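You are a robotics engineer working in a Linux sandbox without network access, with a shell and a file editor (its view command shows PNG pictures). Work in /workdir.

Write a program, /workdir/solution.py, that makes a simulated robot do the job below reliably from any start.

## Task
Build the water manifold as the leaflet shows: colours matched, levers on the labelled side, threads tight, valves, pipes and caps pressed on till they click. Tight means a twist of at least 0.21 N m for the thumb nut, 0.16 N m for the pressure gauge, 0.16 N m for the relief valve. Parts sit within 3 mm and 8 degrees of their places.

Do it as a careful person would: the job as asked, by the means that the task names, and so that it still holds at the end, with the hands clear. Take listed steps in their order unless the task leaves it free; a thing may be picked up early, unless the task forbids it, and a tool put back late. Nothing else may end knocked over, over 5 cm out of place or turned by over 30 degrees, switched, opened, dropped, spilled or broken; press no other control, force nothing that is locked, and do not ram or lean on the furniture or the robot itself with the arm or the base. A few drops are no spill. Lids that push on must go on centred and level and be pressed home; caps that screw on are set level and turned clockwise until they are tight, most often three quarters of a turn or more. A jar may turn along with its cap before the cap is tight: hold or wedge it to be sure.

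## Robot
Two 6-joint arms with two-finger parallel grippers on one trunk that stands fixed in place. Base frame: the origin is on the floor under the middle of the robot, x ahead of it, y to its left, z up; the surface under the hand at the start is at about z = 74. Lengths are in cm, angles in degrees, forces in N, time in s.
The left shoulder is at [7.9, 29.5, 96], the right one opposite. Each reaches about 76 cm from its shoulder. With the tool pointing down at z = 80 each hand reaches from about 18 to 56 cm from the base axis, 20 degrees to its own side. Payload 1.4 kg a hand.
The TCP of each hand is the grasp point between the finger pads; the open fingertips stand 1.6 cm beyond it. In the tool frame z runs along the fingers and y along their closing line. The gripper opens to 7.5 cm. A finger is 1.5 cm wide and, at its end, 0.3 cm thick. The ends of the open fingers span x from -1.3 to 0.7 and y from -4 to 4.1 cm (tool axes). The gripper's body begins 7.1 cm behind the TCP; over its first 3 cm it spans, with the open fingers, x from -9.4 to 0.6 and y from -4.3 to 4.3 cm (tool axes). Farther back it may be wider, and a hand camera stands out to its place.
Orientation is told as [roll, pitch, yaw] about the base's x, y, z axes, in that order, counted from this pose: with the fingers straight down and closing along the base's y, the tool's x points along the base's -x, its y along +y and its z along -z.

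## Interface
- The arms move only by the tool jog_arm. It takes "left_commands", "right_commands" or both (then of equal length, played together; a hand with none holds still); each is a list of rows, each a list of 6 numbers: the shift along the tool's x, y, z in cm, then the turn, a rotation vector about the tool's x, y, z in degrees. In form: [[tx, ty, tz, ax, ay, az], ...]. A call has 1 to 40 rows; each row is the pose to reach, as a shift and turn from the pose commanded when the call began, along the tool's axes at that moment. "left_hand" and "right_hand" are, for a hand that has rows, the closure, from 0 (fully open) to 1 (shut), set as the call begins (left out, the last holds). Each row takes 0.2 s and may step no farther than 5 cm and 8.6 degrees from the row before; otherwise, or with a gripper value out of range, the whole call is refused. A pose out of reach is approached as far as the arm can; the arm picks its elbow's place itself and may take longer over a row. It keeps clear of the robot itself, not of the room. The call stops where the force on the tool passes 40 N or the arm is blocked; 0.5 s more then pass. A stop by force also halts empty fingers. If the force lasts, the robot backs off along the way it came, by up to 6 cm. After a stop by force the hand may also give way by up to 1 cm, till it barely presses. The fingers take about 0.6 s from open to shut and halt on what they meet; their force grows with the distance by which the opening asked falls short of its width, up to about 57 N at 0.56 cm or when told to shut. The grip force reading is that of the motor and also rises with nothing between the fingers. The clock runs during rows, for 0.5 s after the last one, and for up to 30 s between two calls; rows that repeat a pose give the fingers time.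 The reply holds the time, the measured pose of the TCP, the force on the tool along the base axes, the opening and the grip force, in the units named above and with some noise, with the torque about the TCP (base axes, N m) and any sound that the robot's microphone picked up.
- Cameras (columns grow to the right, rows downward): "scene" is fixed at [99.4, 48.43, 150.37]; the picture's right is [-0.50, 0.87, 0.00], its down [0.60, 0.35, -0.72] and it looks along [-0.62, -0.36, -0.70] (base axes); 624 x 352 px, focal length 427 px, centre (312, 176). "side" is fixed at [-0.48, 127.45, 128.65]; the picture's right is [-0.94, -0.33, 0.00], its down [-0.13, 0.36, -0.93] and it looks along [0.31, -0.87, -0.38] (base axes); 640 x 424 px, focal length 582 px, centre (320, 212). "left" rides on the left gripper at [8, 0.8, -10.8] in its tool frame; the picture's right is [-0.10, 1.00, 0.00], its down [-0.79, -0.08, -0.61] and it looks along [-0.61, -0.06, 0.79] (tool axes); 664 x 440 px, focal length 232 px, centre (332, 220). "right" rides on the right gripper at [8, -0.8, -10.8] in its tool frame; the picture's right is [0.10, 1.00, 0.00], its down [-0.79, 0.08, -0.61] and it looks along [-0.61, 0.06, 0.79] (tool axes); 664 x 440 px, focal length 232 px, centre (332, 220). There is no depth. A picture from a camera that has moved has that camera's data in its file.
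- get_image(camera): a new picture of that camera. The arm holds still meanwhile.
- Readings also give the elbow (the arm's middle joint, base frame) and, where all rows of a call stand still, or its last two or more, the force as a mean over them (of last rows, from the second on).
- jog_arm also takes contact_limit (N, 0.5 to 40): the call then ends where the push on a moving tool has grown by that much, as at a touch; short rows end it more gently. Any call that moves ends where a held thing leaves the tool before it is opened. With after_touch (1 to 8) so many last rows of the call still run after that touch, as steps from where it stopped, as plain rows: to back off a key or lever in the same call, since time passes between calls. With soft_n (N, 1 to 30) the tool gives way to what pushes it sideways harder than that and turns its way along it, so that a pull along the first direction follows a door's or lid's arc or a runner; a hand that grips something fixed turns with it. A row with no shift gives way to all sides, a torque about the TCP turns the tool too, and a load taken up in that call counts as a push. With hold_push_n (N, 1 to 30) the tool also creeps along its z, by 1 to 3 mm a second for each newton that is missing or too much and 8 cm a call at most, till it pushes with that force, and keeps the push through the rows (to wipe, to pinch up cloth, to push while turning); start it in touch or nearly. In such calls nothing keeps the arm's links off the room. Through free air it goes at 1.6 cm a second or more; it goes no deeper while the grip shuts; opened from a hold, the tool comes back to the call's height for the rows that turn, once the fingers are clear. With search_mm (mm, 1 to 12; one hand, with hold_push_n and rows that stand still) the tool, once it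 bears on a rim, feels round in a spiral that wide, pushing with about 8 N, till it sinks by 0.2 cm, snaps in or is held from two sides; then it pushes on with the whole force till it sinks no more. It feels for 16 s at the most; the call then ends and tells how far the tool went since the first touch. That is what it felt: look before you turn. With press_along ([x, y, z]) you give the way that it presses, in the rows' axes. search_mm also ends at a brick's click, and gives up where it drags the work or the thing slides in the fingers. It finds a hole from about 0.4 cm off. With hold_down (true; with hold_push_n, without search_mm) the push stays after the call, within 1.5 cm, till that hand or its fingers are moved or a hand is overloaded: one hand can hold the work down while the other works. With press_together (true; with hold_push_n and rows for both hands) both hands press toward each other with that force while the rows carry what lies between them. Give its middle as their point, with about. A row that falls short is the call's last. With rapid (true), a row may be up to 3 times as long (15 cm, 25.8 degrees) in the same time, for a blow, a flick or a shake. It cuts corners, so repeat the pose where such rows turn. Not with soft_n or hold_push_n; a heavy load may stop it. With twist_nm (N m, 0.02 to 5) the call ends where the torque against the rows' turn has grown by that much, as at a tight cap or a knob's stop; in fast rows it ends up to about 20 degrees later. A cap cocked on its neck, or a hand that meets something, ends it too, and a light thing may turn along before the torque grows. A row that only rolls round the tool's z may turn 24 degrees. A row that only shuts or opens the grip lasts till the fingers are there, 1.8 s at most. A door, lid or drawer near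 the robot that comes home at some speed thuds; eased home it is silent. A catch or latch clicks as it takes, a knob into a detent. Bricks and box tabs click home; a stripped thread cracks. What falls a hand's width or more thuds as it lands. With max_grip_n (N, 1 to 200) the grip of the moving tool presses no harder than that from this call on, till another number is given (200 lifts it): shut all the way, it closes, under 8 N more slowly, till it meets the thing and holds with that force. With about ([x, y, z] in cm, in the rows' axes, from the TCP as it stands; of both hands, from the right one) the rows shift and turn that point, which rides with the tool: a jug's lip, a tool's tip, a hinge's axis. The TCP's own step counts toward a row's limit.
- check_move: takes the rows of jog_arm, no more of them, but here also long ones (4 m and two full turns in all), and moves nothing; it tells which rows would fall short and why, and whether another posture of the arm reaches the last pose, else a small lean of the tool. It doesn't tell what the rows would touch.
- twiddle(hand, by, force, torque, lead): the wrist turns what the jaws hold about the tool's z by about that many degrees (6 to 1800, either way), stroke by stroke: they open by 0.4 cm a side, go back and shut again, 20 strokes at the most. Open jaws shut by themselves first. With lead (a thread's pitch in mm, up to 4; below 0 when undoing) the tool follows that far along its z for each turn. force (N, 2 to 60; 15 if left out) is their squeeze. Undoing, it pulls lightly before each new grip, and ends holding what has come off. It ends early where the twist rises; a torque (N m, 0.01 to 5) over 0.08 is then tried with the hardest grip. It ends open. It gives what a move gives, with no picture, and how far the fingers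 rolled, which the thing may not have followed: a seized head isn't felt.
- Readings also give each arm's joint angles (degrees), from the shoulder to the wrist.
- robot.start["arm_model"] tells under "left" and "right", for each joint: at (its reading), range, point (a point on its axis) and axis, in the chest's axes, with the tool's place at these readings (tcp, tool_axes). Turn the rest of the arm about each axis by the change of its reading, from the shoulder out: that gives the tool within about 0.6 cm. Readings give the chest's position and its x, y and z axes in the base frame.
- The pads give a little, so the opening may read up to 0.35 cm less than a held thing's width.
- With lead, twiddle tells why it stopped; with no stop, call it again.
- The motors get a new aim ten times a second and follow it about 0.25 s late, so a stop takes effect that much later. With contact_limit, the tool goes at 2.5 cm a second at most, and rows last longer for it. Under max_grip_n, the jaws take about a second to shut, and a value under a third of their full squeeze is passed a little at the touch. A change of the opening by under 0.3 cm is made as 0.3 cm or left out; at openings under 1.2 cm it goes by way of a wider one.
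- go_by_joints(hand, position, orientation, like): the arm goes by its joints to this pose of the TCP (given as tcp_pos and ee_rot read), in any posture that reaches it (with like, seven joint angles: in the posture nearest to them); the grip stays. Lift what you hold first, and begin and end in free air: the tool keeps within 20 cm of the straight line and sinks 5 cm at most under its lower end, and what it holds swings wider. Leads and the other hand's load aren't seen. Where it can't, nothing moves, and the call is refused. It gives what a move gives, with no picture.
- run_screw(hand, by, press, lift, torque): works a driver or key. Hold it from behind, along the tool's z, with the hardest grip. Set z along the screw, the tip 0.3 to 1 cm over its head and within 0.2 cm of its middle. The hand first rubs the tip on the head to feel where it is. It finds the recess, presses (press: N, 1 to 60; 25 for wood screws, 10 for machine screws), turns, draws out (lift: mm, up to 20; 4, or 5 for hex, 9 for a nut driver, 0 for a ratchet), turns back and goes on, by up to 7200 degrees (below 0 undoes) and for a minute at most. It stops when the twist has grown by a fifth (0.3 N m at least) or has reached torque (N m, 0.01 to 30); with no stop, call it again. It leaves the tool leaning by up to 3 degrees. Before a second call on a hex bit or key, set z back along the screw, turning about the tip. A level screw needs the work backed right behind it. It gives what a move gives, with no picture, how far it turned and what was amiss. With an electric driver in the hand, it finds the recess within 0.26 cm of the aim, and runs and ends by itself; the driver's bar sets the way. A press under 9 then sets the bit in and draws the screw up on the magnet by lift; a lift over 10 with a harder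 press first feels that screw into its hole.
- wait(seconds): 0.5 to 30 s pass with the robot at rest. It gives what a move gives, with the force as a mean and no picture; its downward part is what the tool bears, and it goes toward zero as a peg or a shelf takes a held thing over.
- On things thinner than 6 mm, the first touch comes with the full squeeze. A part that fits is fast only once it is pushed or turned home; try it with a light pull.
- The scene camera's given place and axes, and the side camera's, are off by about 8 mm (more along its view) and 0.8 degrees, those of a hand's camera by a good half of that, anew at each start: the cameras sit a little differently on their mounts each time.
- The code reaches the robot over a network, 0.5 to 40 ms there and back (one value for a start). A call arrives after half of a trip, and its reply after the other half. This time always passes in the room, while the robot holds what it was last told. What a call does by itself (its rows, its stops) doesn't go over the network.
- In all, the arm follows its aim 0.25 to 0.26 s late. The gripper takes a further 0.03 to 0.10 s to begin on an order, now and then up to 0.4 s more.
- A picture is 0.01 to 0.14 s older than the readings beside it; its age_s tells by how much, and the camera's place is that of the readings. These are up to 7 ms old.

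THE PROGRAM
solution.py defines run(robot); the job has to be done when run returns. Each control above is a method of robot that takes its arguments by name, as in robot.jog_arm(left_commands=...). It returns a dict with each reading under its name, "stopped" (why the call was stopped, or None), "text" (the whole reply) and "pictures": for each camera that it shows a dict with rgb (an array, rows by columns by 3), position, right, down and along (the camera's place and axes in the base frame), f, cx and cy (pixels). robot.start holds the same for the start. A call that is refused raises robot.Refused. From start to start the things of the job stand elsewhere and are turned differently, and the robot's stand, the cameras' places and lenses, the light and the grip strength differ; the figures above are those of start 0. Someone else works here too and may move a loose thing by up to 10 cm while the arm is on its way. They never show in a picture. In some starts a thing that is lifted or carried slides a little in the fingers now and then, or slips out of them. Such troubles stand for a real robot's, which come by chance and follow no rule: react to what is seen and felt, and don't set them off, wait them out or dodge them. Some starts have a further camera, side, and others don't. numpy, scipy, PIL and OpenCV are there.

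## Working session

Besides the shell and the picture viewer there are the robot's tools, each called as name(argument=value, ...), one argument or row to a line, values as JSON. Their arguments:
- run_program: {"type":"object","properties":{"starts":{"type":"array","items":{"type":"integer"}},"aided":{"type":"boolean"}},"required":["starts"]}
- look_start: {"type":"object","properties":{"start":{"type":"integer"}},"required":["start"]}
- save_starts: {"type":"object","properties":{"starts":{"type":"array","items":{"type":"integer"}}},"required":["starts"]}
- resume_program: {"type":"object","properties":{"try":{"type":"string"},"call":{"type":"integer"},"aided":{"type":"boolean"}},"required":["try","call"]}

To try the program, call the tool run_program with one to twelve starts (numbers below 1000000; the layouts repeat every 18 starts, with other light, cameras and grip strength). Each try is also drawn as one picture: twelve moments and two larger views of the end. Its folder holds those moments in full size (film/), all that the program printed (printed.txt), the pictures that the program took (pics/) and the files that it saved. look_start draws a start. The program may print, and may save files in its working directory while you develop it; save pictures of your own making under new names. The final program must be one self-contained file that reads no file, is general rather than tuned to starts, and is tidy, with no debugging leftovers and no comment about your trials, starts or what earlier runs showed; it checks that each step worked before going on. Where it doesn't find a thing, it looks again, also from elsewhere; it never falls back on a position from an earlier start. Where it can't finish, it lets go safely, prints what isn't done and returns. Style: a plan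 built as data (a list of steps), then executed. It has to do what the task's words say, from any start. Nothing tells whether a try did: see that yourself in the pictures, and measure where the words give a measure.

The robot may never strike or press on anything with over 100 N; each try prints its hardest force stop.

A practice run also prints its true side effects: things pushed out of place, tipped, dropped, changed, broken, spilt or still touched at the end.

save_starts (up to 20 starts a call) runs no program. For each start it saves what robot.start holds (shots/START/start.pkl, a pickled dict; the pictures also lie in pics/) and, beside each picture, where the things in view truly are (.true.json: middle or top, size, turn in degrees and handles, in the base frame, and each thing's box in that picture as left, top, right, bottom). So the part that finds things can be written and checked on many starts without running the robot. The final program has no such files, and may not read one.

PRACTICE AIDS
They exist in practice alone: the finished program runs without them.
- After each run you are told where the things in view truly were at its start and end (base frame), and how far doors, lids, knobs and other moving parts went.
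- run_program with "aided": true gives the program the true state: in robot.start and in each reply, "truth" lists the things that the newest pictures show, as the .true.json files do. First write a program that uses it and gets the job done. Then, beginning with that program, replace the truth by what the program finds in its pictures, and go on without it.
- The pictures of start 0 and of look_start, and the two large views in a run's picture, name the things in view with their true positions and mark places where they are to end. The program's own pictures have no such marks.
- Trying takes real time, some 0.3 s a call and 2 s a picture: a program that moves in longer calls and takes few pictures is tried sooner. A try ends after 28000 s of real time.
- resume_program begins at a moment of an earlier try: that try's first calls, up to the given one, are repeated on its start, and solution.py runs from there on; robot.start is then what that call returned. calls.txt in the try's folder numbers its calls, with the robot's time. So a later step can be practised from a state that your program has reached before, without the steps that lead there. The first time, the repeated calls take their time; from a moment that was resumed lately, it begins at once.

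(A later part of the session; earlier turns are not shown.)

```bash
cd /workdir && cat src/10_geometry.py src/20_solids.py src/25_parts.py src/27_colours.py
```

```text
"""Builds the water manifold with both arms.

Lengths are in cm, angles in radians unless a name says otherwise, poses are 4 x 4 matrices.
Each arm is calibrated against the mounting plate with its own hand camera; parts are found
and measured by fitting simple solid models to the pictures. The job itself is the list PLAN.
"""
import copy
import functools
import itertools
import math
from dataclasses import dataclass

import cv2
import numpy as np
from scipy import ndimage
from scipy.optimize import linear_sum_assignment
from scipy.spatial import ConvexHull
from scipy.spatial.transform import Rotation

X, Y, Z = np.eye(3)
DEG = math.pi / 180
TABLE = 74.0
TOOL_DOWN = np.diag([-1.0, 1.0, -1.0])
CROSS = np.cross(np.eye(3)[:, None], np.eye(3)).swapaxes(1, 2)


class Trouble(Exception):
    """A step did not work out."""


# ---------------------------------------------------------------- geometry

def unit(v):
    return v / (np.linalg.norm(v, axis=-1, keepdims=True) + 1e-12)


def size(v):
    return float(np.linalg.norm(v))


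def dot(a, b):
    return (a * b).sum(-1)


def turn(rotvec):
    """The rotation matrices of one rotation vector or of an array of them."""
    rotvec = np.asarray(rotvec, float)
    angle = np.linalg.norm(rotvec, axis=-1)[..., None, None]
    skew = np.tensordot(unit(rotvec), CROSS, 1)
    return np.eye(3) + np.sin(angle) * skew + (1 - np.cos(angle)) * skew @ skew


def about(axis, angles):
    return turn(np.asarray(angles, float)[..., None] * axis)


def rotvec_of(rotation):
    return Rotation.from_matrix(rotation).as_rotvec()


def wrap(angle):
    return (angle + math.pi) % (2 * math.pi) - math.pi


def angle_about(axis, a, b):
    return np.arctan2(dot(axis, np.cross(a, b)), dot(a, b) - dot(a, axis) * dot(b, axis))


def angle_between(a, b):
    return np.arctan2(np.linalg.norm(np.cross(a, b), axis=-1), dot(a, b))


def pose(position=(0, 0, 0), rotation=np.eye(3)):
    result = np.zeros(np.broadcast_shapes(np.shape(position)[:-1], rotation.shape[:-2]) + (4, 4))
    result[..., :3, :3], result[..., :3, 3], result[..., 3, 3] = rotation, position, 1
    return result


def turned(rotation, vector):
    return (rotation[..., :3, :3] @ np.asarray(vector, float)[..., None])[..., 0]


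def inverse(frame):
    back = frame[..., :3, :3].swapaxes(-1, -2)
    return pose(-turned(back, frame[..., :3, 3]), back)


def apply(frame, points):
    """Many points through one frame, or one point through many frames."""
    if frame.ndim == 2:
        return np.asarray(points, float) @ frame[:3, :3].T + frame[:3, 3]
    return turned(frame, points) + frame[..., :3, 3]


def swing(rotation, pivot):
    """The rigid motion that turns about a point."""
    return pose(pivot - turned(rotation, pivot), rotation)


def shifted(frame, shift):
    return pose(shift) @ frame


def nudged(frame, twist):
    """The frame turned about its own origin by twist[:3] and shifted by twist[3:], in outer axes."""
    return pose(frame[:3, 3] + twist[..., 3:], turn(twist[..., :3]) @ frame[:3, :3])


def twist_between(start, end):
    return np.r_[rotvec_of(end[:3, :3] @ start[:3, :3].T), end[:3, 3] - start[:3, 3]]


def heading(frame):
    return math.atan2(frame[1, 0], frame[0, 0])


def tool_pose(position, yaw=0.0, pitch=0.0, roll=0.0):
    """A pose of the tool; with all angles zero the fingers point down and close along y."""
    return pose(position, about(Z, yaw) @ about(Y, pitch) @ about(X, roll) @ TOOL_DOWN)


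def combinations(*ranges):
    """Every combination of the ranges' values, as one flat array for each range."""
    return [values.ravel() for values in np.meshgrid(*ranges, indexing="ij")]


# ---------------------------------------------------------------- solid models

COLOURS = 12
WOOD, BRASS, BLACK, RED, GREEN, BLUE, WHITE, GREY, BRIGHT, COPPER, YELLOW, SHINY = range(COLOURS)


class Solid:
    """A convex piece of a thing, in the thing's own axes."""

    def __init__(self, corners, colour):
        hull = ConvexHull(corners)
        self.corners, self.faces = hull.points[hull.vertices], hull.points[hull.simplices]
        self.planes = np.unique(hull.equations.round(6), axis=0)
        self.centre = self.corners.mean(0)
        self.reach = np.linalg.norm(self.corners - self.centre, axis=1).max()
        self.colour = colour

    def entry(self, origin, rays):
        """How far along each ray it enters the solid; infinite where it misses."""
        slope = rays @ self.planes[:, :3].T
        with np.errstate(divide="ignore", invalid="ignore"):
            meets = -(self.planes[:, :3] @ origin + self.planes[:, 3]) / slope
        near = np.where(slope < 0, meets, -np.inf).max(1)
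        far = np.where(slope > 0, meets, np.inf).min(1)
        return np.where((near < far) & (near > 0), near, np.inf)

    def distance(self, points):
        """A lower bound of the distance to the solid, below zero inside."""
        return (points @ self.planes[:, :3].T + self.planes[:, 3]).max(1)

    def skin(self, spacing):
        """Points that cover the surface, the corners first."""
        points = [self.corners]
        for face in self.faces:
            count = int(2 * np.ptp(face, axis=0).max() / spacing) + 1
            a, b = combinations(range(count + 1), range(count + 1))
            points.append(np.c_[a, b, count - a - b][a + b <= count] @ face / count)
        points = np.vstack(points)
        return points[np.unique(np.floor(points / spacing), axis=0, return_index=True)[1]]


def lathe(colour, *rings, sides=24, phase=0.0, at=None):
    """A solid of revolution about z from (diameter, height) rings; few sides give a prism."""
    angles = phase + np.arange(sides) * 2 * math.pi / sides
    grow = 2 / (1 + math.cos(math.pi / sides)) if sides > 8 else 1.0
    corners = np.vstack([np.c_[np.cos(angles) * grow * d / 2, np.sin(angles) * grow * d / 2, np.full(sides, z)]
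                         for d, z in rings])
    return Solid(corners if at is None else apply(at, corners), colour)


def box(colour, xs, ys, zs):
    return Solid([(x, y, z) for x in xs for y in ys for z in zs], colour)


def cast(bodies, origin, rays):
    """Distance and colour of what each ray meets first among (solids, pose) pairs."""
    depth, colour = np.full(len(rays), np.inf), np.full(len(rays), WOOD)
    for solids, frame in bodies:
        start, local = apply(inverse(frame), origin), rays @ frame[:3, :3]
        for solid in solids:
            towards = solid.centre - start
            near = np.flatnonzero(towards @ towards - (local @ towards) ** 2 < solid.reach ** 2)
            if len(near):
                meets = solid.entry(start, local[near])
                first = meets < depth[near]
                depth[near[first]], colour[near[first]] = meets[first], solid.colour
    return depth, colour


# ---------------------------------------------------------------- the things of the job and the hand

@dataclass
class Grip:
    """A place at which the fingers may take a part: their tips pass it by the depth.

    Turns are directions of the closing line in degrees, and the offset moves the place along it.
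    An endwise grip closes along the part's axis; its turns are the directions from which the fingers come.
    """
    height: float
    width: float
    depth: float
    turns: tuple = (0,)
    offset: float = 0.0
    cost: float = 0.0
    lean: int = 110
    endwise: bool = False


@dataclass(eq=False)
class Kind:
    """A sort of part. Its z axis points up once it is fitted, and its origin is the middle of its foot."""
    name: str
    solids: list
    grips: list = ()
    rests: list = ()
    keyed: bool = False

    def __post_init__(self):
        corners = np.vstack([solid.corners for solid in self.solids])
        self.height = corners[:, 2].max()
        self.middle = Z * self.height / 2
        self.reach = np.linalg.norm(corners - self.middle, axis=1).max()
        self.skin = np.vstack([solid.skin(max(0.6, self.reach / 20)) for solid in self.solids])
        rotations = [about(Y, tilt * DEG) @ about(Z, spin * DEG) for tilt, spin in [(0, 0), *self.rests]]
        self.rests = [pose(-turned(rotation, self.middle) * [1, 1, 0] - Z * (corners @ rotation[2]).min(), rotation)
                      for rotation in rotations]
        self.faces = {}

    def face(self, direction):
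        """Points that stand for the part as seen along a direction, with their colours, and points just around it."""
        key = tuple(np.round(direction * 8).astype(int))
        if key not in self.faces:
            along = unit(np.array(key, float))
            axes = np.linalg.svd(along[None])[2][1:]
            cell = min(math.sqrt(ConvexHull(self.skin @ axes.T).volume / 90), 0.6)
            ticks = cell * np.arange(-int(self.reach / cell) - 2, int(self.reach / cell) + 3)
            points = self.middle + np.c_[tuple(combinations(ticks, ticks))] @ axes
            eye = self.middle - 300 * along
            depth, colour = cast([(self.solids, np.eye(4))], eye, unit(points - eye))
            hit = np.isfinite(depth)
            apart, (rows, columns) = ndimage.distance_transform_edt(~hit.reshape(len(ticks), -1), return_indices=True)
            ring, nearest = (apart.ravel() > 1) & (apart.ravel() <= 2), (rows * len(ticks) + columns).ravel()
            points = eye + unit(points - eye) * depth[nearest, None]
            inner, ring = hit & (colour != SHINY), np.flatnonzero(ring & (colour[nearest] != SHINY))[::2]
            points[inner] -= 0.08 * unit((points[inner] - self.middle) @ axes.T @ axes)
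            self.faces[key] = (np.vstack([points[inner], points[ring]]), np.r_[colour[inner], colour[nearest[ring]]],
                               inner.sum(), inner.sum() * cell ** 2)
        return self.faces[key]


PLATE_LENGTH, PLATE_WIDTH, PLATE_TOP, STUD_TOP, STUD_SPAN = 33.5, 8.86, 0.8, 5.5, 15.21
TAB, BAR_TOP, PORT_TOP, STUB_TOP, STUB_SPAN = 0.42, 2.8, 4.3, 4.0, 11.28
PORTS = np.array([1.5, 0.5, -0.5, -1.5]) * 4.505
LABELLED = {"blue": BLUE, "red": RED, "white": WHITE, "green": GREEN}

PLATE = [box(GREY, (-PLATE_WIDTH / 2, PLATE_WIDTH / 2), (-PLATE_LENGTH / 2, PLATE_LENGTH / 2),
             (PLATE_TOP - 0.1, PLATE_TOP))]
STUDS = [lathe(SHINY, (0.78, PLATE_TOP), (0.78, STUD_TOP), sides=12, at=pose(Y * y)) for y in (STUD_SPAN, -STUD_SPAN)]
INLET = pose((0, 11.3, 1.3), about(Y, -90 * DEG))

BAR = Kind("manifold bar", [
    box(SHINY, (-1.24, 1.24), (-12.85, 12.85), (0, BAR_TOP - 0.05)),
    box(BRIGHT, (-1.25, 1.25), (-12.86, 12.86), (BAR_TOP - 0.05, BAR_TOP)),
    box(SHINY, (-1.24, 1.24), (-16.59, 16.59), (0, TAB - 0.03)),
    *[box(BRIGHT, (-1.25, 1.25), (12.86 * k, 16.6 * k), (TAB - 0.03, TAB)) for k in (1, -1)],
    lathe(BRASS, (2.15, 1.25), (2.15, 2.1), sides=6, phase=30 * DEG, at=INLET),
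    lathe(BRASS, (1.72, 2.1), (1.72, 3.68), (1.52, 3.78), at=INLET),
    *[lathe(BRASS, (1.08, BAR_TOP), (1.08, STUB_TOP - 0.08), (0.92, STUB_TOP), at=pose(Y * y))
      for y in (STUB_SPAN, -STUB_SPAN)],
    *[lathe(COPPER, (1.47, BAR_TOP), (1.47, PORT_TOP - 0.08), (1.31, PORT_TOP), at=pose(Y * y)) for y in PORTS]],
    [Grip(3.7, 5.97, 0.65, (0, 180), lean=30)], keyed=True)
SPACER = Kind("spacer sleeve", [lathe(BLACK, (2.17, 0), (2.17, 2.2))], [Grip(1.3, 2.17, 0.7)], [(90, 0)])
NUT = Kind("thumb nut", [lathe(BRASS, (2.76, 0.58), (2.76, 1.6), sides=12), lathe(BRASS, (1.6, 0), (1.6, 0.58))],
           [Grip(1.1, 2.72, 0.55, lean=40)], [(180, 0)])
GAUGE = Kind("pressure gauge", [
    lathe(BLACK, (4.25, 2.4), (4.55, 2.55), (4.55, 4.1), (4.35, 4.4), sides=32),
    lathe(BRIGHT, (4.07, 4.3), (4.07, 4.42), sides=32),
    lathe(BRASS, (2.08, 0), (2.08, 2.4), sides=6)], [Grip(3.4, 4.55, 0.9)], [(180, 0), (60, 0)])
RELIEF = Kind("relief valve", [
    lathe(BRASS, (2.08, 0), (2.08, 1.5), sides=6),
    lathe(BRASS, (2.19, 1.5), (2.19, 3.8)),
    lathe(YELLOW, (2.75, 3.8), (2.75, 5.28), (2.16, 5.58))],
    [Grip(4.5, 2.75, 0.8), Grip(2.79, 5.58, 0.55, cost=2.0, endwise=True)], [(83.6, 0)])
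CAP = Kind("test cap", [lathe(BLACK, (2.66, 0), (2.66, 1.84), (2.0, 2.2))], [Grip(1.1, 2.66, 0.65)],
           [(90, 0), (180, 0)])
VALVES = {name: Kind(f"{name} lever valve", [
    lathe(BRASS, (2.34, 0), (2.34, 5.0)),
    box(colour, (-2.25, -1.65), (-0.57, 0.57), (1.39, 4.5))],
    [Grip(3.8, 2.34, 0.9, (0, 180)), Grip(3.6, 3.42, 0.8, (90, 270), -0.54, 0.3),
     Grip(3.2, 3.49, 0.7, (74, 106, 254, 286), -0.57, 0.6),
     Grip(2.5, 5.0, 0.55, range(4, 360, 10), cost=1.5, endwise=True)], [(90, 74), (90, -74)], keyed=True)
    for name, colour in LABELLED.items()}
PIPES = {name: Kind(f"{name} pipe", [
    lathe(colour, (1.55, 0), (1.55, 5.0)),
    lathe(BRASS, (2.26, 5.0), (2.26, 5.55), sides=6),
    lathe(BRASS, (1.8, 5.55), (1.8, 6.8), (1.6, 6.9))],
    [Grip(6.2, 1.8, 0.5), Grip(3.6, 1.55, 0.45, cost=0.3), Grip(3.45, 6.9, 0.45, cost=2.5, endwise=True)], [(88, 30)])
    for name, colour in LABELLED.items()}
STOCK = {BAR: 1, SPACER: 2, NUT: 2, GAUGE: 1, RELIEF: 1, CAP: 4,
         **{kind: 1 for kind in [*VALVES.values(), *PIPES.values()]}}

TRAY_LENGTH, TRAY_WIDTH, TRAY_FLOOR, TRAY_RIM = 28.0, 25.0, 0.4, 1.25
TRAY = [box(WOOD, (-14, 14), (-12.5, 12.5), (0, TRAY_FLOOR)),
        *[box(WOOD, (13.6 * k, 14 * k), (-12.5, 12.5), (0, TRAY_RIM)) for k in (1, -1)],
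        *[box(WOOD, (-14, 14), (12.1 * k, 12.5 * k), (0, TRAY_RIM)) for k in (1, -1)]]
PEG_ROWS = {1: [(8.0, 2.83, 1.25), (8.0, 8.5, 1.25), (-0.9, 6.0, 0.7), (-8.5, 6.0, 0.7)],
            -1: [(8.5, 2.8, 1.0), (8.5, 8.4, 1.0), (-8.0, 5.1, 1.0)]}
PEGS = {side: [lathe(WOOD, (width, 0), (width, TRAY_RIM), sides=10, at=pose((x, y * k, 0)))
               for x, y, width in rows for k in (1, -1)] for side, rows in PEG_ROWS.items()}
TRUNK = [box(BLACK, (-8, 16.3), (-42.5, 42.5), (78, 85.9)), box(BLACK, (-8, 1), (-4, 4), (85, 150)),
         *[lathe(BLACK, (11, 85), (11, 102), sides=10, at=pose((6, y, 0))) for y in (30, -30)]]
LEAFLET_WIDTH, LEAFLET_HEIGHT, LEAFLET_SLOPE = 42.6, 27.0, 0.5
UNSEEN = [box(WOOD, (0, 90), (-80, 80), (TABLE, TABLE + 7))]

OPEN, FINGERTIP, PAD_MIDDLE = 7.5, 1.62, -0.25
FINGER_CUTS = [(FINGERTIP, -0.56, 0.25, 0.25), (-1.12, -2.98, 0.75, 0.4), (-3.8, -6.0, 1.85, 0.8),
               (-5.2, -9.4, 2.5, 1.2), (-6.4, -9.4, 3.0, 1.5)]
FINGER = [Solid([corner for z, back, front_y, back_y in cuts
                 for corner in [(0.55, 0, z), (0.55, front_y, z), (back, 0, z), (back, back_y, z)]], BLACK)
          for cuts in zip(FINGER_CUTS, FINGER_CUTS[1:])]
PALM = [box(BLACK, (-9.4, 0.7), (-4.8, 4.8), (-9.0, -6.4))]
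MIRROR = np.diag([1.0, -1.0, 1.0, 1.0])


def hand_bodies(width):
    """The fingers and the gripper's body in the tool's axes."""
    return [(FINGER, pose(Y * width / 2)), (FINGER, MIRROR @ pose(Y * width / 2)), (PALM, np.eye(4))]


def balls(points, radius):
    return np.c_[points, np.full(len(points), radius)]


FINGER_BALLS = np.vstack([balls(solid.skin(spacing), radius) for solid, spacing, radius
                          in zip(FINGER, (0.5, 0.8, 1.2, 1.2), (0.0, 0.15, 0.3, 0.3))])
BODY_BALLS = np.vstack([balls(PALM[0].skin(1.6), 0.5), balls([(-4.4, 0, z) for z in (-11, -14, -17)], 3.8),
                        balls([(x, 0, -11.7) for x in (0, 2, 4, 6)], 1.5), balls([(8.7, 0, -11.6)], 2.7)])


def hand_balls(width):
    """Balls that cover the hand, as rows of place and radius in the tool's axes."""
    finger = FINGER_BALLS + [0, width / 2, 0, 0]
    return np.vstack([finger, finger * [1, -1, 1, 1], BODY_BALLS])


# Each colour is a mixture of Gaussians over log red, log green/red and log blue/red, all relative to the table's
# wood. A row holds the colour, a weight, the mean and the lower triangle of the covariance's square root.
SHADES = [
    (WOOD, 0.01, -0.47, -0.04, -0.09, 0.213, 0.005, 0.030, 0.000, 0.037, 0.054),
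    (WOOD, 0.06, -0.41, -0.04, -0.09, 0.202, 0.008, 0.029, 0.009, 0.037, 0.054),
    (WOOD, 0.93, 0.07, 0.00, 0.01, 0.163, 0.009, 0.025, 0.021, 0.020, 0.045),
    (BRASS, 0.01, -1.04, -0.27, -0.56, 0.268, 0.005, 0.064, -0.148, 0.072, 0.146),
    (BRASS, 0.34, -0.27, -0.22, -0.84, 0.145, 0.006, 0.041, -0.002, 0.073, 0.094),
    (BRASS, 0.03, -0.52, -0.15, -0.51, 0.266, 0.067, 0.071, 0.157, 0.133, 0.111),
    (BRASS, 0.54, 0.02, -0.06, -0.46, 0.226, 0.033, 0.036, 0.076, 0.062, 0.073),
    (BRASS, 0.09, 0.38, 0.14, 0.12, 0.121, 0.014, 0.064, 0.018, 0.168, 0.120),
    (BLACK, 0.02, -1.75, 0.16, 0.44, 0.217, -0.010, 0.044, -0.027, 0.048, 0.055),
    (BLACK, 0.40, -1.10, 0.06, 0.21, 0.202, 0.002, 0.039, 0.000, 0.054, 0.058),
    (BLACK, 0.59, -0.73, 0.14, 0.40, 0.229, 0.014, 0.029, 0.033, 0.026, 0.046),
    (RED, 0.19, -0.03, -0.31, -0.28, 0.252, 0.192, 0.204, 0.215, 0.209, 0.072),
    (RED, 0.81, 0.17, -0.65, -0.51, 0.161, 0.023, 0.108, 0.043, 0.142, 0.054),
    (GREEN, 0.59, -0.95, 0.53, 0.25, 0.181, -0.020, 0.104, -0.026, 0.097, 0.058),
    (GREEN, 0.41, -0.39, 0.48, 0.39, 0.280, -0.173, 0.152, -0.110, 0.130, 0.062),
    (BLUE, 0.86, -0.96, 0.39, 1.04, 0.230, 0.008, 0.090, 0.008, 0.137, 0.051),
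    (BLUE, 0.14, -0.75, 0.21, 0.72, 0.284, -0.013, 0.072, -0.031, 0.128, 0.061),
    (WHITE, 0.31, -0.16, 0.09, 0.24, 0.202, 0.010, 0.028, 0.024, 0.033, 0.048),
    (WHITE, 0.69, 0.00, 0.11, 0.29, 0.236, 0.027, 0.030, 0.062, 0.038, 0.048),
    (GREY, 1.00, -0.31, 0.22, 0.55, 0.153, 0.000, 0.023, 0.003, 0.011, 0.038),
    (BRIGHT, 0.15, -0.31, 0.13, 0.36, 0.231, -0.009, 0.036, -0.019, 0.043, 0.049),
    (BRIGHT, 0.85, 0.24, 0.17, 0.45, 0.214, 0.020, 0.032, 0.038, 0.035, 0.047),
    (COPPER, 0.13, -0.29, -0.13, -0.08, 0.292, 0.067, 0.074, 0.120, 0.138, 0.063),
    (COPPER, 0.73, -0.07, -0.23, -0.34, 0.282, 0.048, 0.053, 0.082, 0.101, 0.062),
    (COPPER, 0.14, 0.37, 0.12, 0.28, 0.122, 0.020, 0.100, 0.028, 0.187, 0.070),
    (YELLOW, 0.16, 0.02, -0.09, -1.12, 0.185, 0.016, 0.029, -0.071, 0.025, 0.132),
    (YELLOW, 0.84, 0.31, -0.03, -0.78, 0.140, 0.018, 0.033, 0.099, 0.148, 0.199),
]
```

```bash
cd /workdir && cat src/30_vision.py src/35_detect.py
```

```text
# ---------------------------------------------------------------- pictures

class Palette:
    """Tells colours apart in one camera's pictures, with the wooden table as the reference."""

    LEVELS = 56
    STEPS = np.round(np.sqrt(np.arange(256) / 255) * (LEVELS - 1)).astype(np.int32)

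    def __init__(self, wood):
        self.wood = unit(wood)
        values = 255 * np.linspace(0, 1, self.LEVELS) ** 2
        logs = np.log(np.c_[tuple(combinations(values, values, values))] + 6) - np.log(wood + 6)
        logs[:, 1:] -= logs[:, :1]
        density = np.zeros((COLOURS, len(logs)))
        for colour, weight, *numbers in SHADES:
            root = np.zeros((3, 3))
            root[np.tril_indices(3)] = numbers[3:]
            apart = (logs - numbers[:3]) @ np.linalg.inv(root).T
            density[colour] += weight / root.diagonal().prod() * (1 + dot(apart, apart) / 12) ** -7.5
        density[WOOD] *= 4
        second, first = np.sort(density, axis=0)[-2:]
        rival = np.where(density == first, second, first)
        self.table = np.round(255 * density / (density + 0.3 * rival + 0.02)).astype(np.uint8)
        self.table[SHINY] = 128

    def index(self, rgb):
        steps = self.STEPS[cv2.GaussianBlur(rgb, (0, 0), 0.6)]
        return (steps[..., 0] * self.LEVELS + steps[..., 1]) * self.LEVELS + steps[..., 2]


class Shot:
    """A hand camera's picture with the pose from which it was taken."""

    def __init__(self, picture, camera, palette, hand=(), told=None):
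        self.rgb = np.ascontiguousarray(picture["rgb"], np.uint8)
        self.focal, self.centre = picture["f"], np.array([picture["cx"], picture["cy"]])
        self.extent = np.array(self.rgb.shape[1::-1])
        self.camera, self.palette, self.hand, self.told = camera, palette, list(hand), told
        self.shades = palette.index(self.rgb) if palette else None
        self.open = cv2.erode(1 - self.cover(self.fingers()), np.ones((5, 5)), borderValue=0)

    def odds(self, colour):
        """For each pixel, from 0 to 1, how well it goes with a colour."""
        return self.palette.table[colour][self.shades] / np.float32(255)

    def odds_at(self, colours, pixels):
        columns, rows = self.cells(pixels)
        return self.palette.table[colours, self.shades[rows, columns]] / np.float32(255)

    def cells(self, pixels):
        return (np.clip(pixels[..., k], 0, self.extent[k] - 1).astype(np.int32) for k in (0, 1))

    def shows(self, points, mask=None):
        """Which points lie in the picture, clear of the hand."""
        columns, rows = self.cells(self.project(points))
        ahead = (points - self.origin) @ self.camera[:3, 2] > 2
        return ahead & ((self.open if mask is None else mask)[rows, columns] > 0)

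    def cover(self, bodies):
        """The picture's pixels that some (solids, pose) pairs would fill."""
        mask = np.zeros(self.rgb.shape[:2], np.uint8)
        for solids, frame in bodies:
            for solid in solids:
                corners = apply(frame, solid.corners)
                if ((corners - self.origin) @ self.camera[:3, 2]).max() > 1:
                    hull = cv2.convexHull(np.round(4 * self.project(corners) - 2).astype(np.int32))
                    cv2.fillConvexPoly(mask, hull, 1, shift=2)
        return mask

    @property
    def origin(self):
        return self.camera[:3, 3]

    def fingers(self):
        return [(solids, self.camera @ frame) for solids, frame in self.hand]

    def project(self, points):
        local = (np.asarray(points) - self.origin) @ self.camera[:3, :3]
        return self.centre + self.focal * local[..., :2] / np.maximum(local[..., 2:], 0.5)

    def rays(self, pixels):
        flat = (np.asarray(pixels, float) - self.centre) / self.focal
        return unit(np.concatenate([flat, np.ones(flat.shape[:-1] + (1,))], -1) @ self.camera[:3, :3].T)

    def at_height(self, pixels, height):
        rays = self.rays(pixels)
        return self.origin + rays * (height - self.origin[2]) / np.minimum(rays[..., 2:], -1e-3)

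    def inside(self, pixels, border=2):
        return ((pixels > border) & (pixels < self.extent - border)).all(-1)

    @staticmethod
    def sample(image, pixels):
        """The image's values at a two-dimensional array of pixels."""
        grid = (pixels - 0.5).astype(np.float32)
        return cv2.remap(image.astype(np.float32, copy=False), grid, None, cv2.INTER_LINEAR, borderMode=cv2.BORDER_REPLICATE)


def wood_colour(shots):
    """The usual colour of the table before the robot."""
    points = np.c_[tuple(combinations(np.arange(24, 52, 0.5), np.arange(-45, 45, 0.5), [TABLE]))]
    rgb = np.vstack([shot.sample(shot.rgb, shot.project(points[shot.shows(points)])[None])[0] for shot in shots])
    return np.median(rgb[rgb[:, 0] >= min(1.3, np.median(rgb[:, 0] / (rgb[:, 2] + 1))) * rgb[:, 2]], 0)


def outline(shot, solids, frame, others, spacing):
    """Points on a thing's visible colour edges: place on the thing, pixel, normal, colours inside and outside."""
    points, normals = [], []
    for solid in solids:
        corners = apply(frame, solid.corners)
        hull = cv2.convexHull(shot.project(corners).astype(np.float32), returnPoints=False)[:, 0]
        ring = corners[np.r_[hull, hull[0]]]
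        steps = np.diff(shot.project(ring), axis=0)
        run = np.r_[0, np.cumsum(np.linalg.norm(steps, axis=1))]
        along = np.arange(spacing / 2, min(run[-1], 3000), spacing)
        side = np.searchsorted(run, along) - 1
        share = (along - run[side]) / (run[side + 1] - run[side])
        points.append(ring[side] + share[:, None] * (ring[side + 1] - ring[side]))
        normals.append(unit(steps[side] @ [[0, -1], [1, 0]]))
    points, normals = np.vstack(points), np.vstack(normals)
    pixels = shot.project(points)
    keep = shot.inside(pixels, 4) & ((points - shot.origin) @ shot.camera[:3, 2] > 2)
    points, pixels, normals = points[keep], pixels[keep], normals[keep]
    count = len(points)
    rays = shot.rays(np.vstack([pixels - 0.4 * normals, pixels + 0.8 * normals, pixels + 3 * normals,
                                pixels - 3 * normals]))
    own_depth, own = cast([(solids, frame)], shot.origin, rays[:2 * count])
    other_depth, other = cast(others, shot.origin, rays)
    distance = np.linalg.norm(points - shot.origin, axis=1)
    outer = np.where(own_depth[count:] < other_depth[count:2 * count], own[count:], other[count:2 * count])
    keep = (own_depth[:count] < distance + 0.3) & (own_depth[count:] > distance - 0.3) & (outer != own[:count])
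    keep &= own[:count] != SHINY
    keep &= (other_depth.reshape(4, -1) > distance).all(0) & (own_depth[:count] > distance - 1.5)
    return apply(inverse(frame), points[keep]), pixels[keep], normals[keep], own[:count][keep], outer[keep]


def find_edges(shot, pixels, normals, inner, outer, reach):
    """How far along each normal the picture turns from the inner colour to the outer; NaN where it does not."""
    offsets = np.arange(-reach - 3, reach + 3.01, 0.5)
    lines = pixels[:, None] + offsets[None, :, None] * normals[:, None]
    rows = np.arange(len(pixels))
    rgb = ndimage.gaussian_filter1d(shot.sample(shot.rgb, lines), 1.2, axis=1)
    chance = ndimage.uniform_filter1d(shot.odds_at(inner[:, None], lines), 4, axis=1)
    fits = np.roll(chance, 4, 1) * (1 - np.roll(chance, -3, 1))
    step = np.roll(rgb, -4, 1) - np.roll(rgb, 4, 1)
    step[inner == GREY] = shot.palette.wood * shot.palette.wood.sum() - 1  # blind to the plate's dark, warm sides
    slope = np.maximum((np.gradient(rgb, axis=1) * unit(step)).sum(-1), 0)
    peaks = (slope >= np.roll(slope, 1, 1)) & (slope > np.roll(slope, -1, 1)) & (abs(offsets) <= reach)
    score = peaks * fits * np.minimum(slope / (0.03 * rgb.max(-1) + 2), 1.5) * shot.inside(lines, 3)
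    best = (score * (1 - 0.4 * (offsets / reach) ** 2)).argmax(1).clip(1, len(offsets) - 2)
    before, peak, after = slope[rows, best - 1], slope[rows, best], slope[rows, best + 1]
    found = offsets[best] + 0.25 * (before - after) / np.minimum(before - 2 * peak + after, -1e-6)
    return np.where(score[rows, best] > 0.12, found, np.nan)


@dataclass
class Fit:
    frame: np.ndarray
    information: np.ndarray
    hits: int
    total: int

    @property
    def share(self):
        return self.hits / max(self.total, 1)


def refine(shots, solids, frame, spread, others=(), reaches=(6, 4, 2.5, 1.5), spacing=2.0):
    """Fits a thing's pose to its edges. The spread is the covariance of the twist from the given pose."""
    prior, stiffness = frame, np.linalg.inv(spread + 1e-10 * np.eye(6))
    information, hits, total = np.zeros((6, 6)), 0, 0
    for reach in reaches:
        marks, total = [], 0
        for shot in shots:
            points, pixels, normals, inner, outer = outline(shot, solids, frame, [*others, *shot.fingers()], spacing)
            total += len(points)
            if len(points):
                offsets = find_edges(shot, pixels, normals, inner, outer, reach)
                good = np.isfinite(offsets)
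                marks.append((shot, points[good], (pixels + offsets[:, None] * normals)[good], normals[good]))
        if sum(len(mark[1]) for mark in marks) < 8:
            return Fit(frame, np.zeros((6, 6)), 0, total)
        for scale in max(reach / 4, 0.4) * np.array([3, 1.5, 1, 1]):
            misses, slopes = map(np.concatenate, zip(*(edge_misses(frame, *mark) for mark in marks)))
            weights = 1 / (1 + (misses / scale) ** 2) ** 2 / scale ** 2 * min(spacing / 6, 1)
            information = slopes.T @ (slopes * weights[:, None])
            pull = slopes.T @ (weights * misses) + stiffness @ twist_between(frame, prior)
            frame = nudged(frame, np.linalg.solve(information + stiffness, pull))
        hits = int((abs(misses) < 0.8).sum())
    return Fit(frame, information, hits, total)


def edge_misses(frame, shot, points, pixels, normals):
    """How far the found edges lie from the model's, in pixels, and how a twist of the thing changes that."""
    world = apply(frame, points)
    local = (world - shot.origin) @ shot.camera[:3, :3]
    flat = local[:, :2] / local[:, 2:]
    push = shot.focal / local[:, 2:] * np.c_[normals, -(normals * flat).sum(1)] @ shot.camera[:3, :3].T
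    misses = ((pixels - shot.centre - shot.focal * flat) * normals).sum(1)
    return misses, np.c_[np.cross(world - frame[:3, 3], push), push]


def carried(covariance, start, end):
    """A twist's covariance about one point, told about another."""
    change = np.eye(6)
    change[3:, :3] = np.cross(np.eye(3), end - start).T
    return change @ covariance @ change.T


def spreads(tilt, spin, across, up):
    return np.diag([tilt * DEG, tilt * DEG, spin * DEG, across, across, up]) ** 2


# ---------------------------------------------------------------- finding parts

def lattice(step, count):
    """Level shifts on a square grid, the shortest first."""
    shifts = np.c_[tuple(combinations(*[step * np.arange(-count, count + 1)] * 2, [0]))]
    return shifts[np.argsort(dot(shifts, shifts))]


def likeness(shot, kind, frame, mask, shifts=np.zeros((1, 3))):
    """How much a picture looks like a part at a pose, for each of some shifts of it.

    Gives the agreement (1 at best), the share of the part that is in view, and its area in square cm.
    """
    centre = apply(frame, kind.middle) + shifts.mean(0)
    points, colours, count, area = kind.face(unit(centre - shot.origin) @ frame[:3, :3])
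    local = ((apply(frame, points) - shot.origin) @ shot.camera[:3, :3]).astype(np.float32)
    local = local + (shifts @ shot.camera[:3, :3]).astype(np.float32)[:, None]
    columns, rows = shot.cells(shot.centre + shot.focal * local[..., :2] / np.maximum(local[..., 2:], 0.5))
    shown = mask[rows, columns]
    odds = shot.palette.table[colours, shot.shades[rows, columns]] * shown / np.float32(255)
    seen, spill = shown[:, :count].mean(1), odds[:, count:].sum(1) / (shown[:, count:].sum(1) + 1)
    return 2 * odds[:, :count].mean(1) - seen * (1 + spill * (0.6 + spill)), seen, area


def best_shots(shots, point, count=3):
    """The few pictures that show a place best."""
    near = point + np.array([[0, 0, 0], [2, 0, 0], [-2, 0, 0], [0, 2, 0], [0, -2, 0], [0, 0, 2]])
    seen = [shot for shot in shots if shot.shows(near).sum() >= 4]
    return sorted(seen, key=lambda shot: size(point - shot.origin) ** 2 / max(shot.origin[2] - point[2], 1)
                  + 5 * (~shot.shows(near)).sum())[:count]


def postures(kind, tumbled):
    """The ways in which a part may rest, each with its middle over the origin. Squat parts stand unless tumbled."""
    count = 90 if kind is BAR else 16
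    for rest in kind.rests if tumbled or kind.height > 4.5 else kind.rests[:1]:
        level = abs(rest[2, 2]) > 0.99
        for yaw in np.arange(1 if level and not kind.keyed else count) * 2 * math.pi / count:
            yield pose(rotation=about(Z, yaw)) @ rest


def polish(shot, kind, frame, mask):
    """Slides and turns a part on its floor till the picture fits best."""
    level = abs(frame[2, 2]) > 0.99 and not kind.keyed
    for step in (0.25, 0.12):
        shifts = lattice(step, 2)
        turns = [0] if level else step / kind.reach * np.array([0, -1, 1, -2, 2])
        frames = [swing(about(Z, yaw), apply(frame, kind.middle)) @ frame for yaw in turns]
        scores = np.array([likeness(shot, kind, each, mask, shifts)[0] for each in frames])
        best, shift = np.unravel_index(scores.argmax(), scores.shape)
        frame = shifted(frames[best], shifts[shift])
    return frame


class Sighting:
    """A part as it may be seen in some pictures. Each picture's pose is a little off, so each has its own frame."""

    def __init__(self, kind, frame, shot, shots, masks):
        self.kind, self.frames = kind, {shot: polish(shot, kind, frame, masks[shot])}
        frame, shifts = self.frames[shot], lattice(0.25, 4)
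        for other in best_shots(shots, apply(frame, kind.middle)):
            if other is not shot:
                scores = likeness(other, kind, frame, masks[other], shifts)[0] - 0.15 * dot(shifts, shifts)
                self.frames[other] = shifted(frame, shifts[scores.argmax()])
        self.part, self.edges = Part(kind, frame), None
        self.weigh(masks)

    def weigh(self, masks):
        agreement, seen, area = np.array([np.hstack(likeness(shot, self.kind, frame, masks[shot]))
                                          for shot, frame in self.frames.items()]).T
        self.share = agreement.sum() / max(seen.sum(), 0.8, 0.5 * len(seen))
        self.worth = max(self.share, 0) * area.mean() * (1 if self.edges is None else 0.2 + 0.8 * self.edges)
        self.worth *= 1 if self.part.frame[2, 2] > 0.9 else 0.9 if self.kind.height > 4.5 else 0.7

    def trace(self, masks, others):
        """Fits the part to its edges in each picture and notes how many of them are where they should be."""
        fits = {shot: refine([shot], self.kind.solids, frame, rest_spread(self.kind, frame, up=0.2), others, (3, 1.5))
                for shot, frame in self.frames.items()}
        self.edges = sum(fit.hits for fit in fits.values()) / (1 + sum(fit.total for fit in fits.values()))
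        self.frames = {shot: fit.frame for shot, fit in fits.items()}
        self.part.frame = self.frames[best_shots(self.frames, self.part.centre)[0] if len(fits) > 1 else next(iter(fits))]
        self.weigh(masks)


def proposals(shots, kind, places, masks, tumbled):
    """Likely sightings of a part with its middle over some of these places."""
    found, frames = [], list(postures(kind, tumbled))
    tiles = np.unique(np.floor(places[:, :2] / 6), axis=0, return_inverse=True)[1].ravel()
    for tile in np.unique(tiles):
        shifts = places[tiles == tile]
        for shot in best_shots(shots, shifts.mean(0) + Z, 2):
            scores = np.array([likeness(shot, kind, frame, masks[shot], shifts)[0] for frame in frames])
            for _ in range(4):
                best, shift = np.unravel_index(scores.argmax(), scores.shape)
                if scores[best, shift] < 0.1:
                    break
                found.append(Sighting(kind, shifted(frames[best], shifts[shift]), shot, shots, masks))
                alike = np.array([frame[:3, 2] @ frames[best][:3, 2] > 0.5 and (frame[:3, 0] @ frames[best][:3, 0] > 0.3
                                                                               or not kind.keyed) for frame in frames])
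                scores[np.ix_(alike, np.linalg.norm(shifts - shifts[shift], axis=1) < 1.8)] = -1
    return found


def hints(shots, masks, colour, places):
    """Which places of a level grid have this colour somewhere above them."""
    best = 0
    for height in (1.0, 2.2, 3.6):
        points = places + Z * height
        shown = np.array([shot.shows(points, masks[shot]) & (np.linalg.norm(points - shot.origin, axis=-1) < 45)
                          for shot in shots])
        odds = np.array([shot.odds_at(colour, shot.project(points)) for shot in shots])
        best = np.maximum(best, (odds * shown).sum(0) / np.maximum(shown.sum(0), 1))
    return best > 0.35


def overlap(first, second):
    """Whether two parts' solids run deep into each other."""
    if size(first.centre - second.centre) > first.kind.reach + second.kind.reach:
        return False
    for a, b in ((first, second), (second, first)):
        points = apply(inverse(b.frame) @ a.frame, np.vstack([a.kind.skin, a.kind.middle]))
        if min(solid.distance(points).min() for solid in b.kind.solids) < -0.55:
            return True
    return False


def find_parts(shots, scene, wanted, area, tumbled):
    """Looks for parts that are not yet known, in the area that some places span. Wanted counts them by kind."""
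    cell, known = 0.45, scene.parts
    places = np.stack(np.meshgrid(*(np.arange(area[:, k].min() - 1, area[:, k].max() + 1, cell) for k in (0, 1)), [0],
                                  indexing="ij"), -1)[:, :, 0]
    places[..., 2] = scene.floor(places)
    others = [part.body for part in known] + scene.leaflet + [(TRUNK, shifted(scene.trunk, 0.8 * X))]
    masks = {shot: shot.open * (1 - shot.cover(others)) for shot in shots}
    colours = {kind: {solid.colour for solid in kind.solids} - {SHINY} for kind in wanted}
    apart = {colour: cell * ndimage.distance_transform_edt(~hints(shots, masks, colour, places))
             for colour in set().union(*colours.values())}
    candidates = []
    for kind in wanted:
        distances = np.sort([apart[colour] for colour in colours[kind]], axis=0)
        near = (distances[0] < 0.5) & (distances[:2].max(0) < kind.reach - 0.3)
        if kind is BAR:
            near = (apart[BRIGHT] < 0.4) & (apart[COPPER] < 5)
        candidates += proposals(shots, kind, places[near], masks, tumbled)
    found = []
    while candidates := [each for each in candidates if each.share > 0.25]:
        best = max(candidates, key=lambda each: each.worth)
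        part = best.part
        if sum(each.kind is part.kind for each in found) >= wanted[part.kind] or any(
                overlap(part, other) for other in [*known, *found]):
            candidates.remove(best)
            continue
        if best.edges is None:
            best.trace(masks, [each.body for each in [*known, *found]])
            continue
        candidates.remove(best)
        log('  found', part.kind.name, part.centre, part.frame[2, 2].round(2), round(best.share, 2), round(best.edges, 2))
        for shot in shots:
            masks[shot] = masks[shot] * (1 - shot.cover([(part.kind.solids, best.frames.get(shot, part.frame))]))
        for each in candidates:
            if size(each.part.centre - part.centre) < each.kind.reach + part.kind.reach + 4:
                each.weigh(masks)
        found.append(part)
    return found


def in_front(shot, scene, part):
    """The parts that may hide some of a part in a picture."""
    return [other.body for other in scene.parts
            if size(other.centre - shot.origin) < size(part.centre - shot.origin) - 1]


def track(shots, scene, part, slack=1.2):
    """Corrects a resting part's pose by close pictures. Gives whether it is there, or None if it is out of view."""
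    kind, others = part.kind, scene.bodies(part)
    mask, shifts = shots[-1].open * (1 - shots[-1].cover(in_front(shots[-1], scene, part))), lattice(slack / 5, 5)
    agreement, seen, _ = likeness(shots[-1], kind, part.frame, mask, shifts)
    if seen[0] < 0.5:
        return None
    frame = shifted(part.frame, shifts[(agreement - 0.1 * dot(shifts, shifts)).argmax()])
    frame = polish(shots[-1], kind, frame, mask)
    fit = refine(shots, kind.solids, frame, rest_spread(kind, frame, up=0.3), others, (5, 3, 2, 1.5))
    agreement, seen, _ = likeness(shots[-1], kind, fit.frame, mask)
    log('  track', kind.name, (agreement[0] / max(seen[0], 0.5)).round(2), round(fit.share, 2), tw(part.frame, fit.frame)) if size(part.centre - shots[-1].origin) < 19 and slack != 1.0 else 0
    if agreement[0] < 0.2 * seen[0] or fit.share < 0.35:
        return False
    part.frame = fit.frame
    return True


def second_thought(shot, scene, part):
    """Gives a part another colour or turns it end for end if a close picture fits that better. Tells if it did."""
    kind, frame = part.kind, part.frame
    lying = abs(frame[2, 2]) < 0.5 and not kind.keyed
    flipped = swing(about(Z, math.pi), part.centre) @ frame if lying else frame @ swing(about(X, math.pi), kind.middle)
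    family = next((list(kinds.values()) for kinds in (VALVES, PIPES) if kind in kinds.values()), [kind])
    frames = [frame, flipped] if abs(frame[2, 2]) < 0.5 else [frame]
    mask = shot.open * (1 - shot.cover(in_front(shot, scene, part)))
    rivals = [(other, polish(shot, other, each, mask)) for other in family for each in frames]
    scores = np.array([likeness(shot, *rival, mask)[0][0] for rival in rivals])
    log('  rivals', scores) if len(scores) > 1 else 0
    if scores.max() < scores[family.index(kind) * len(frames)] + 0.08:
        return False
    part.kind, part.frame = rivals[scores.argmax()]
    return True


def rest_spread(kind, frame, across=0.4, up=0.12):
    """How far a resting part may be from a rough pose."""
    upright = abs(frame[2, 2]) > 0.99
    spin = 2 if kind is BAR else 12
    spread = spreads(0.3, 0.01 if upright and not kind.keyed else spin, across, up)
    return carried(spread, apply(frame, kind.middle), frame[:3, 3])
```

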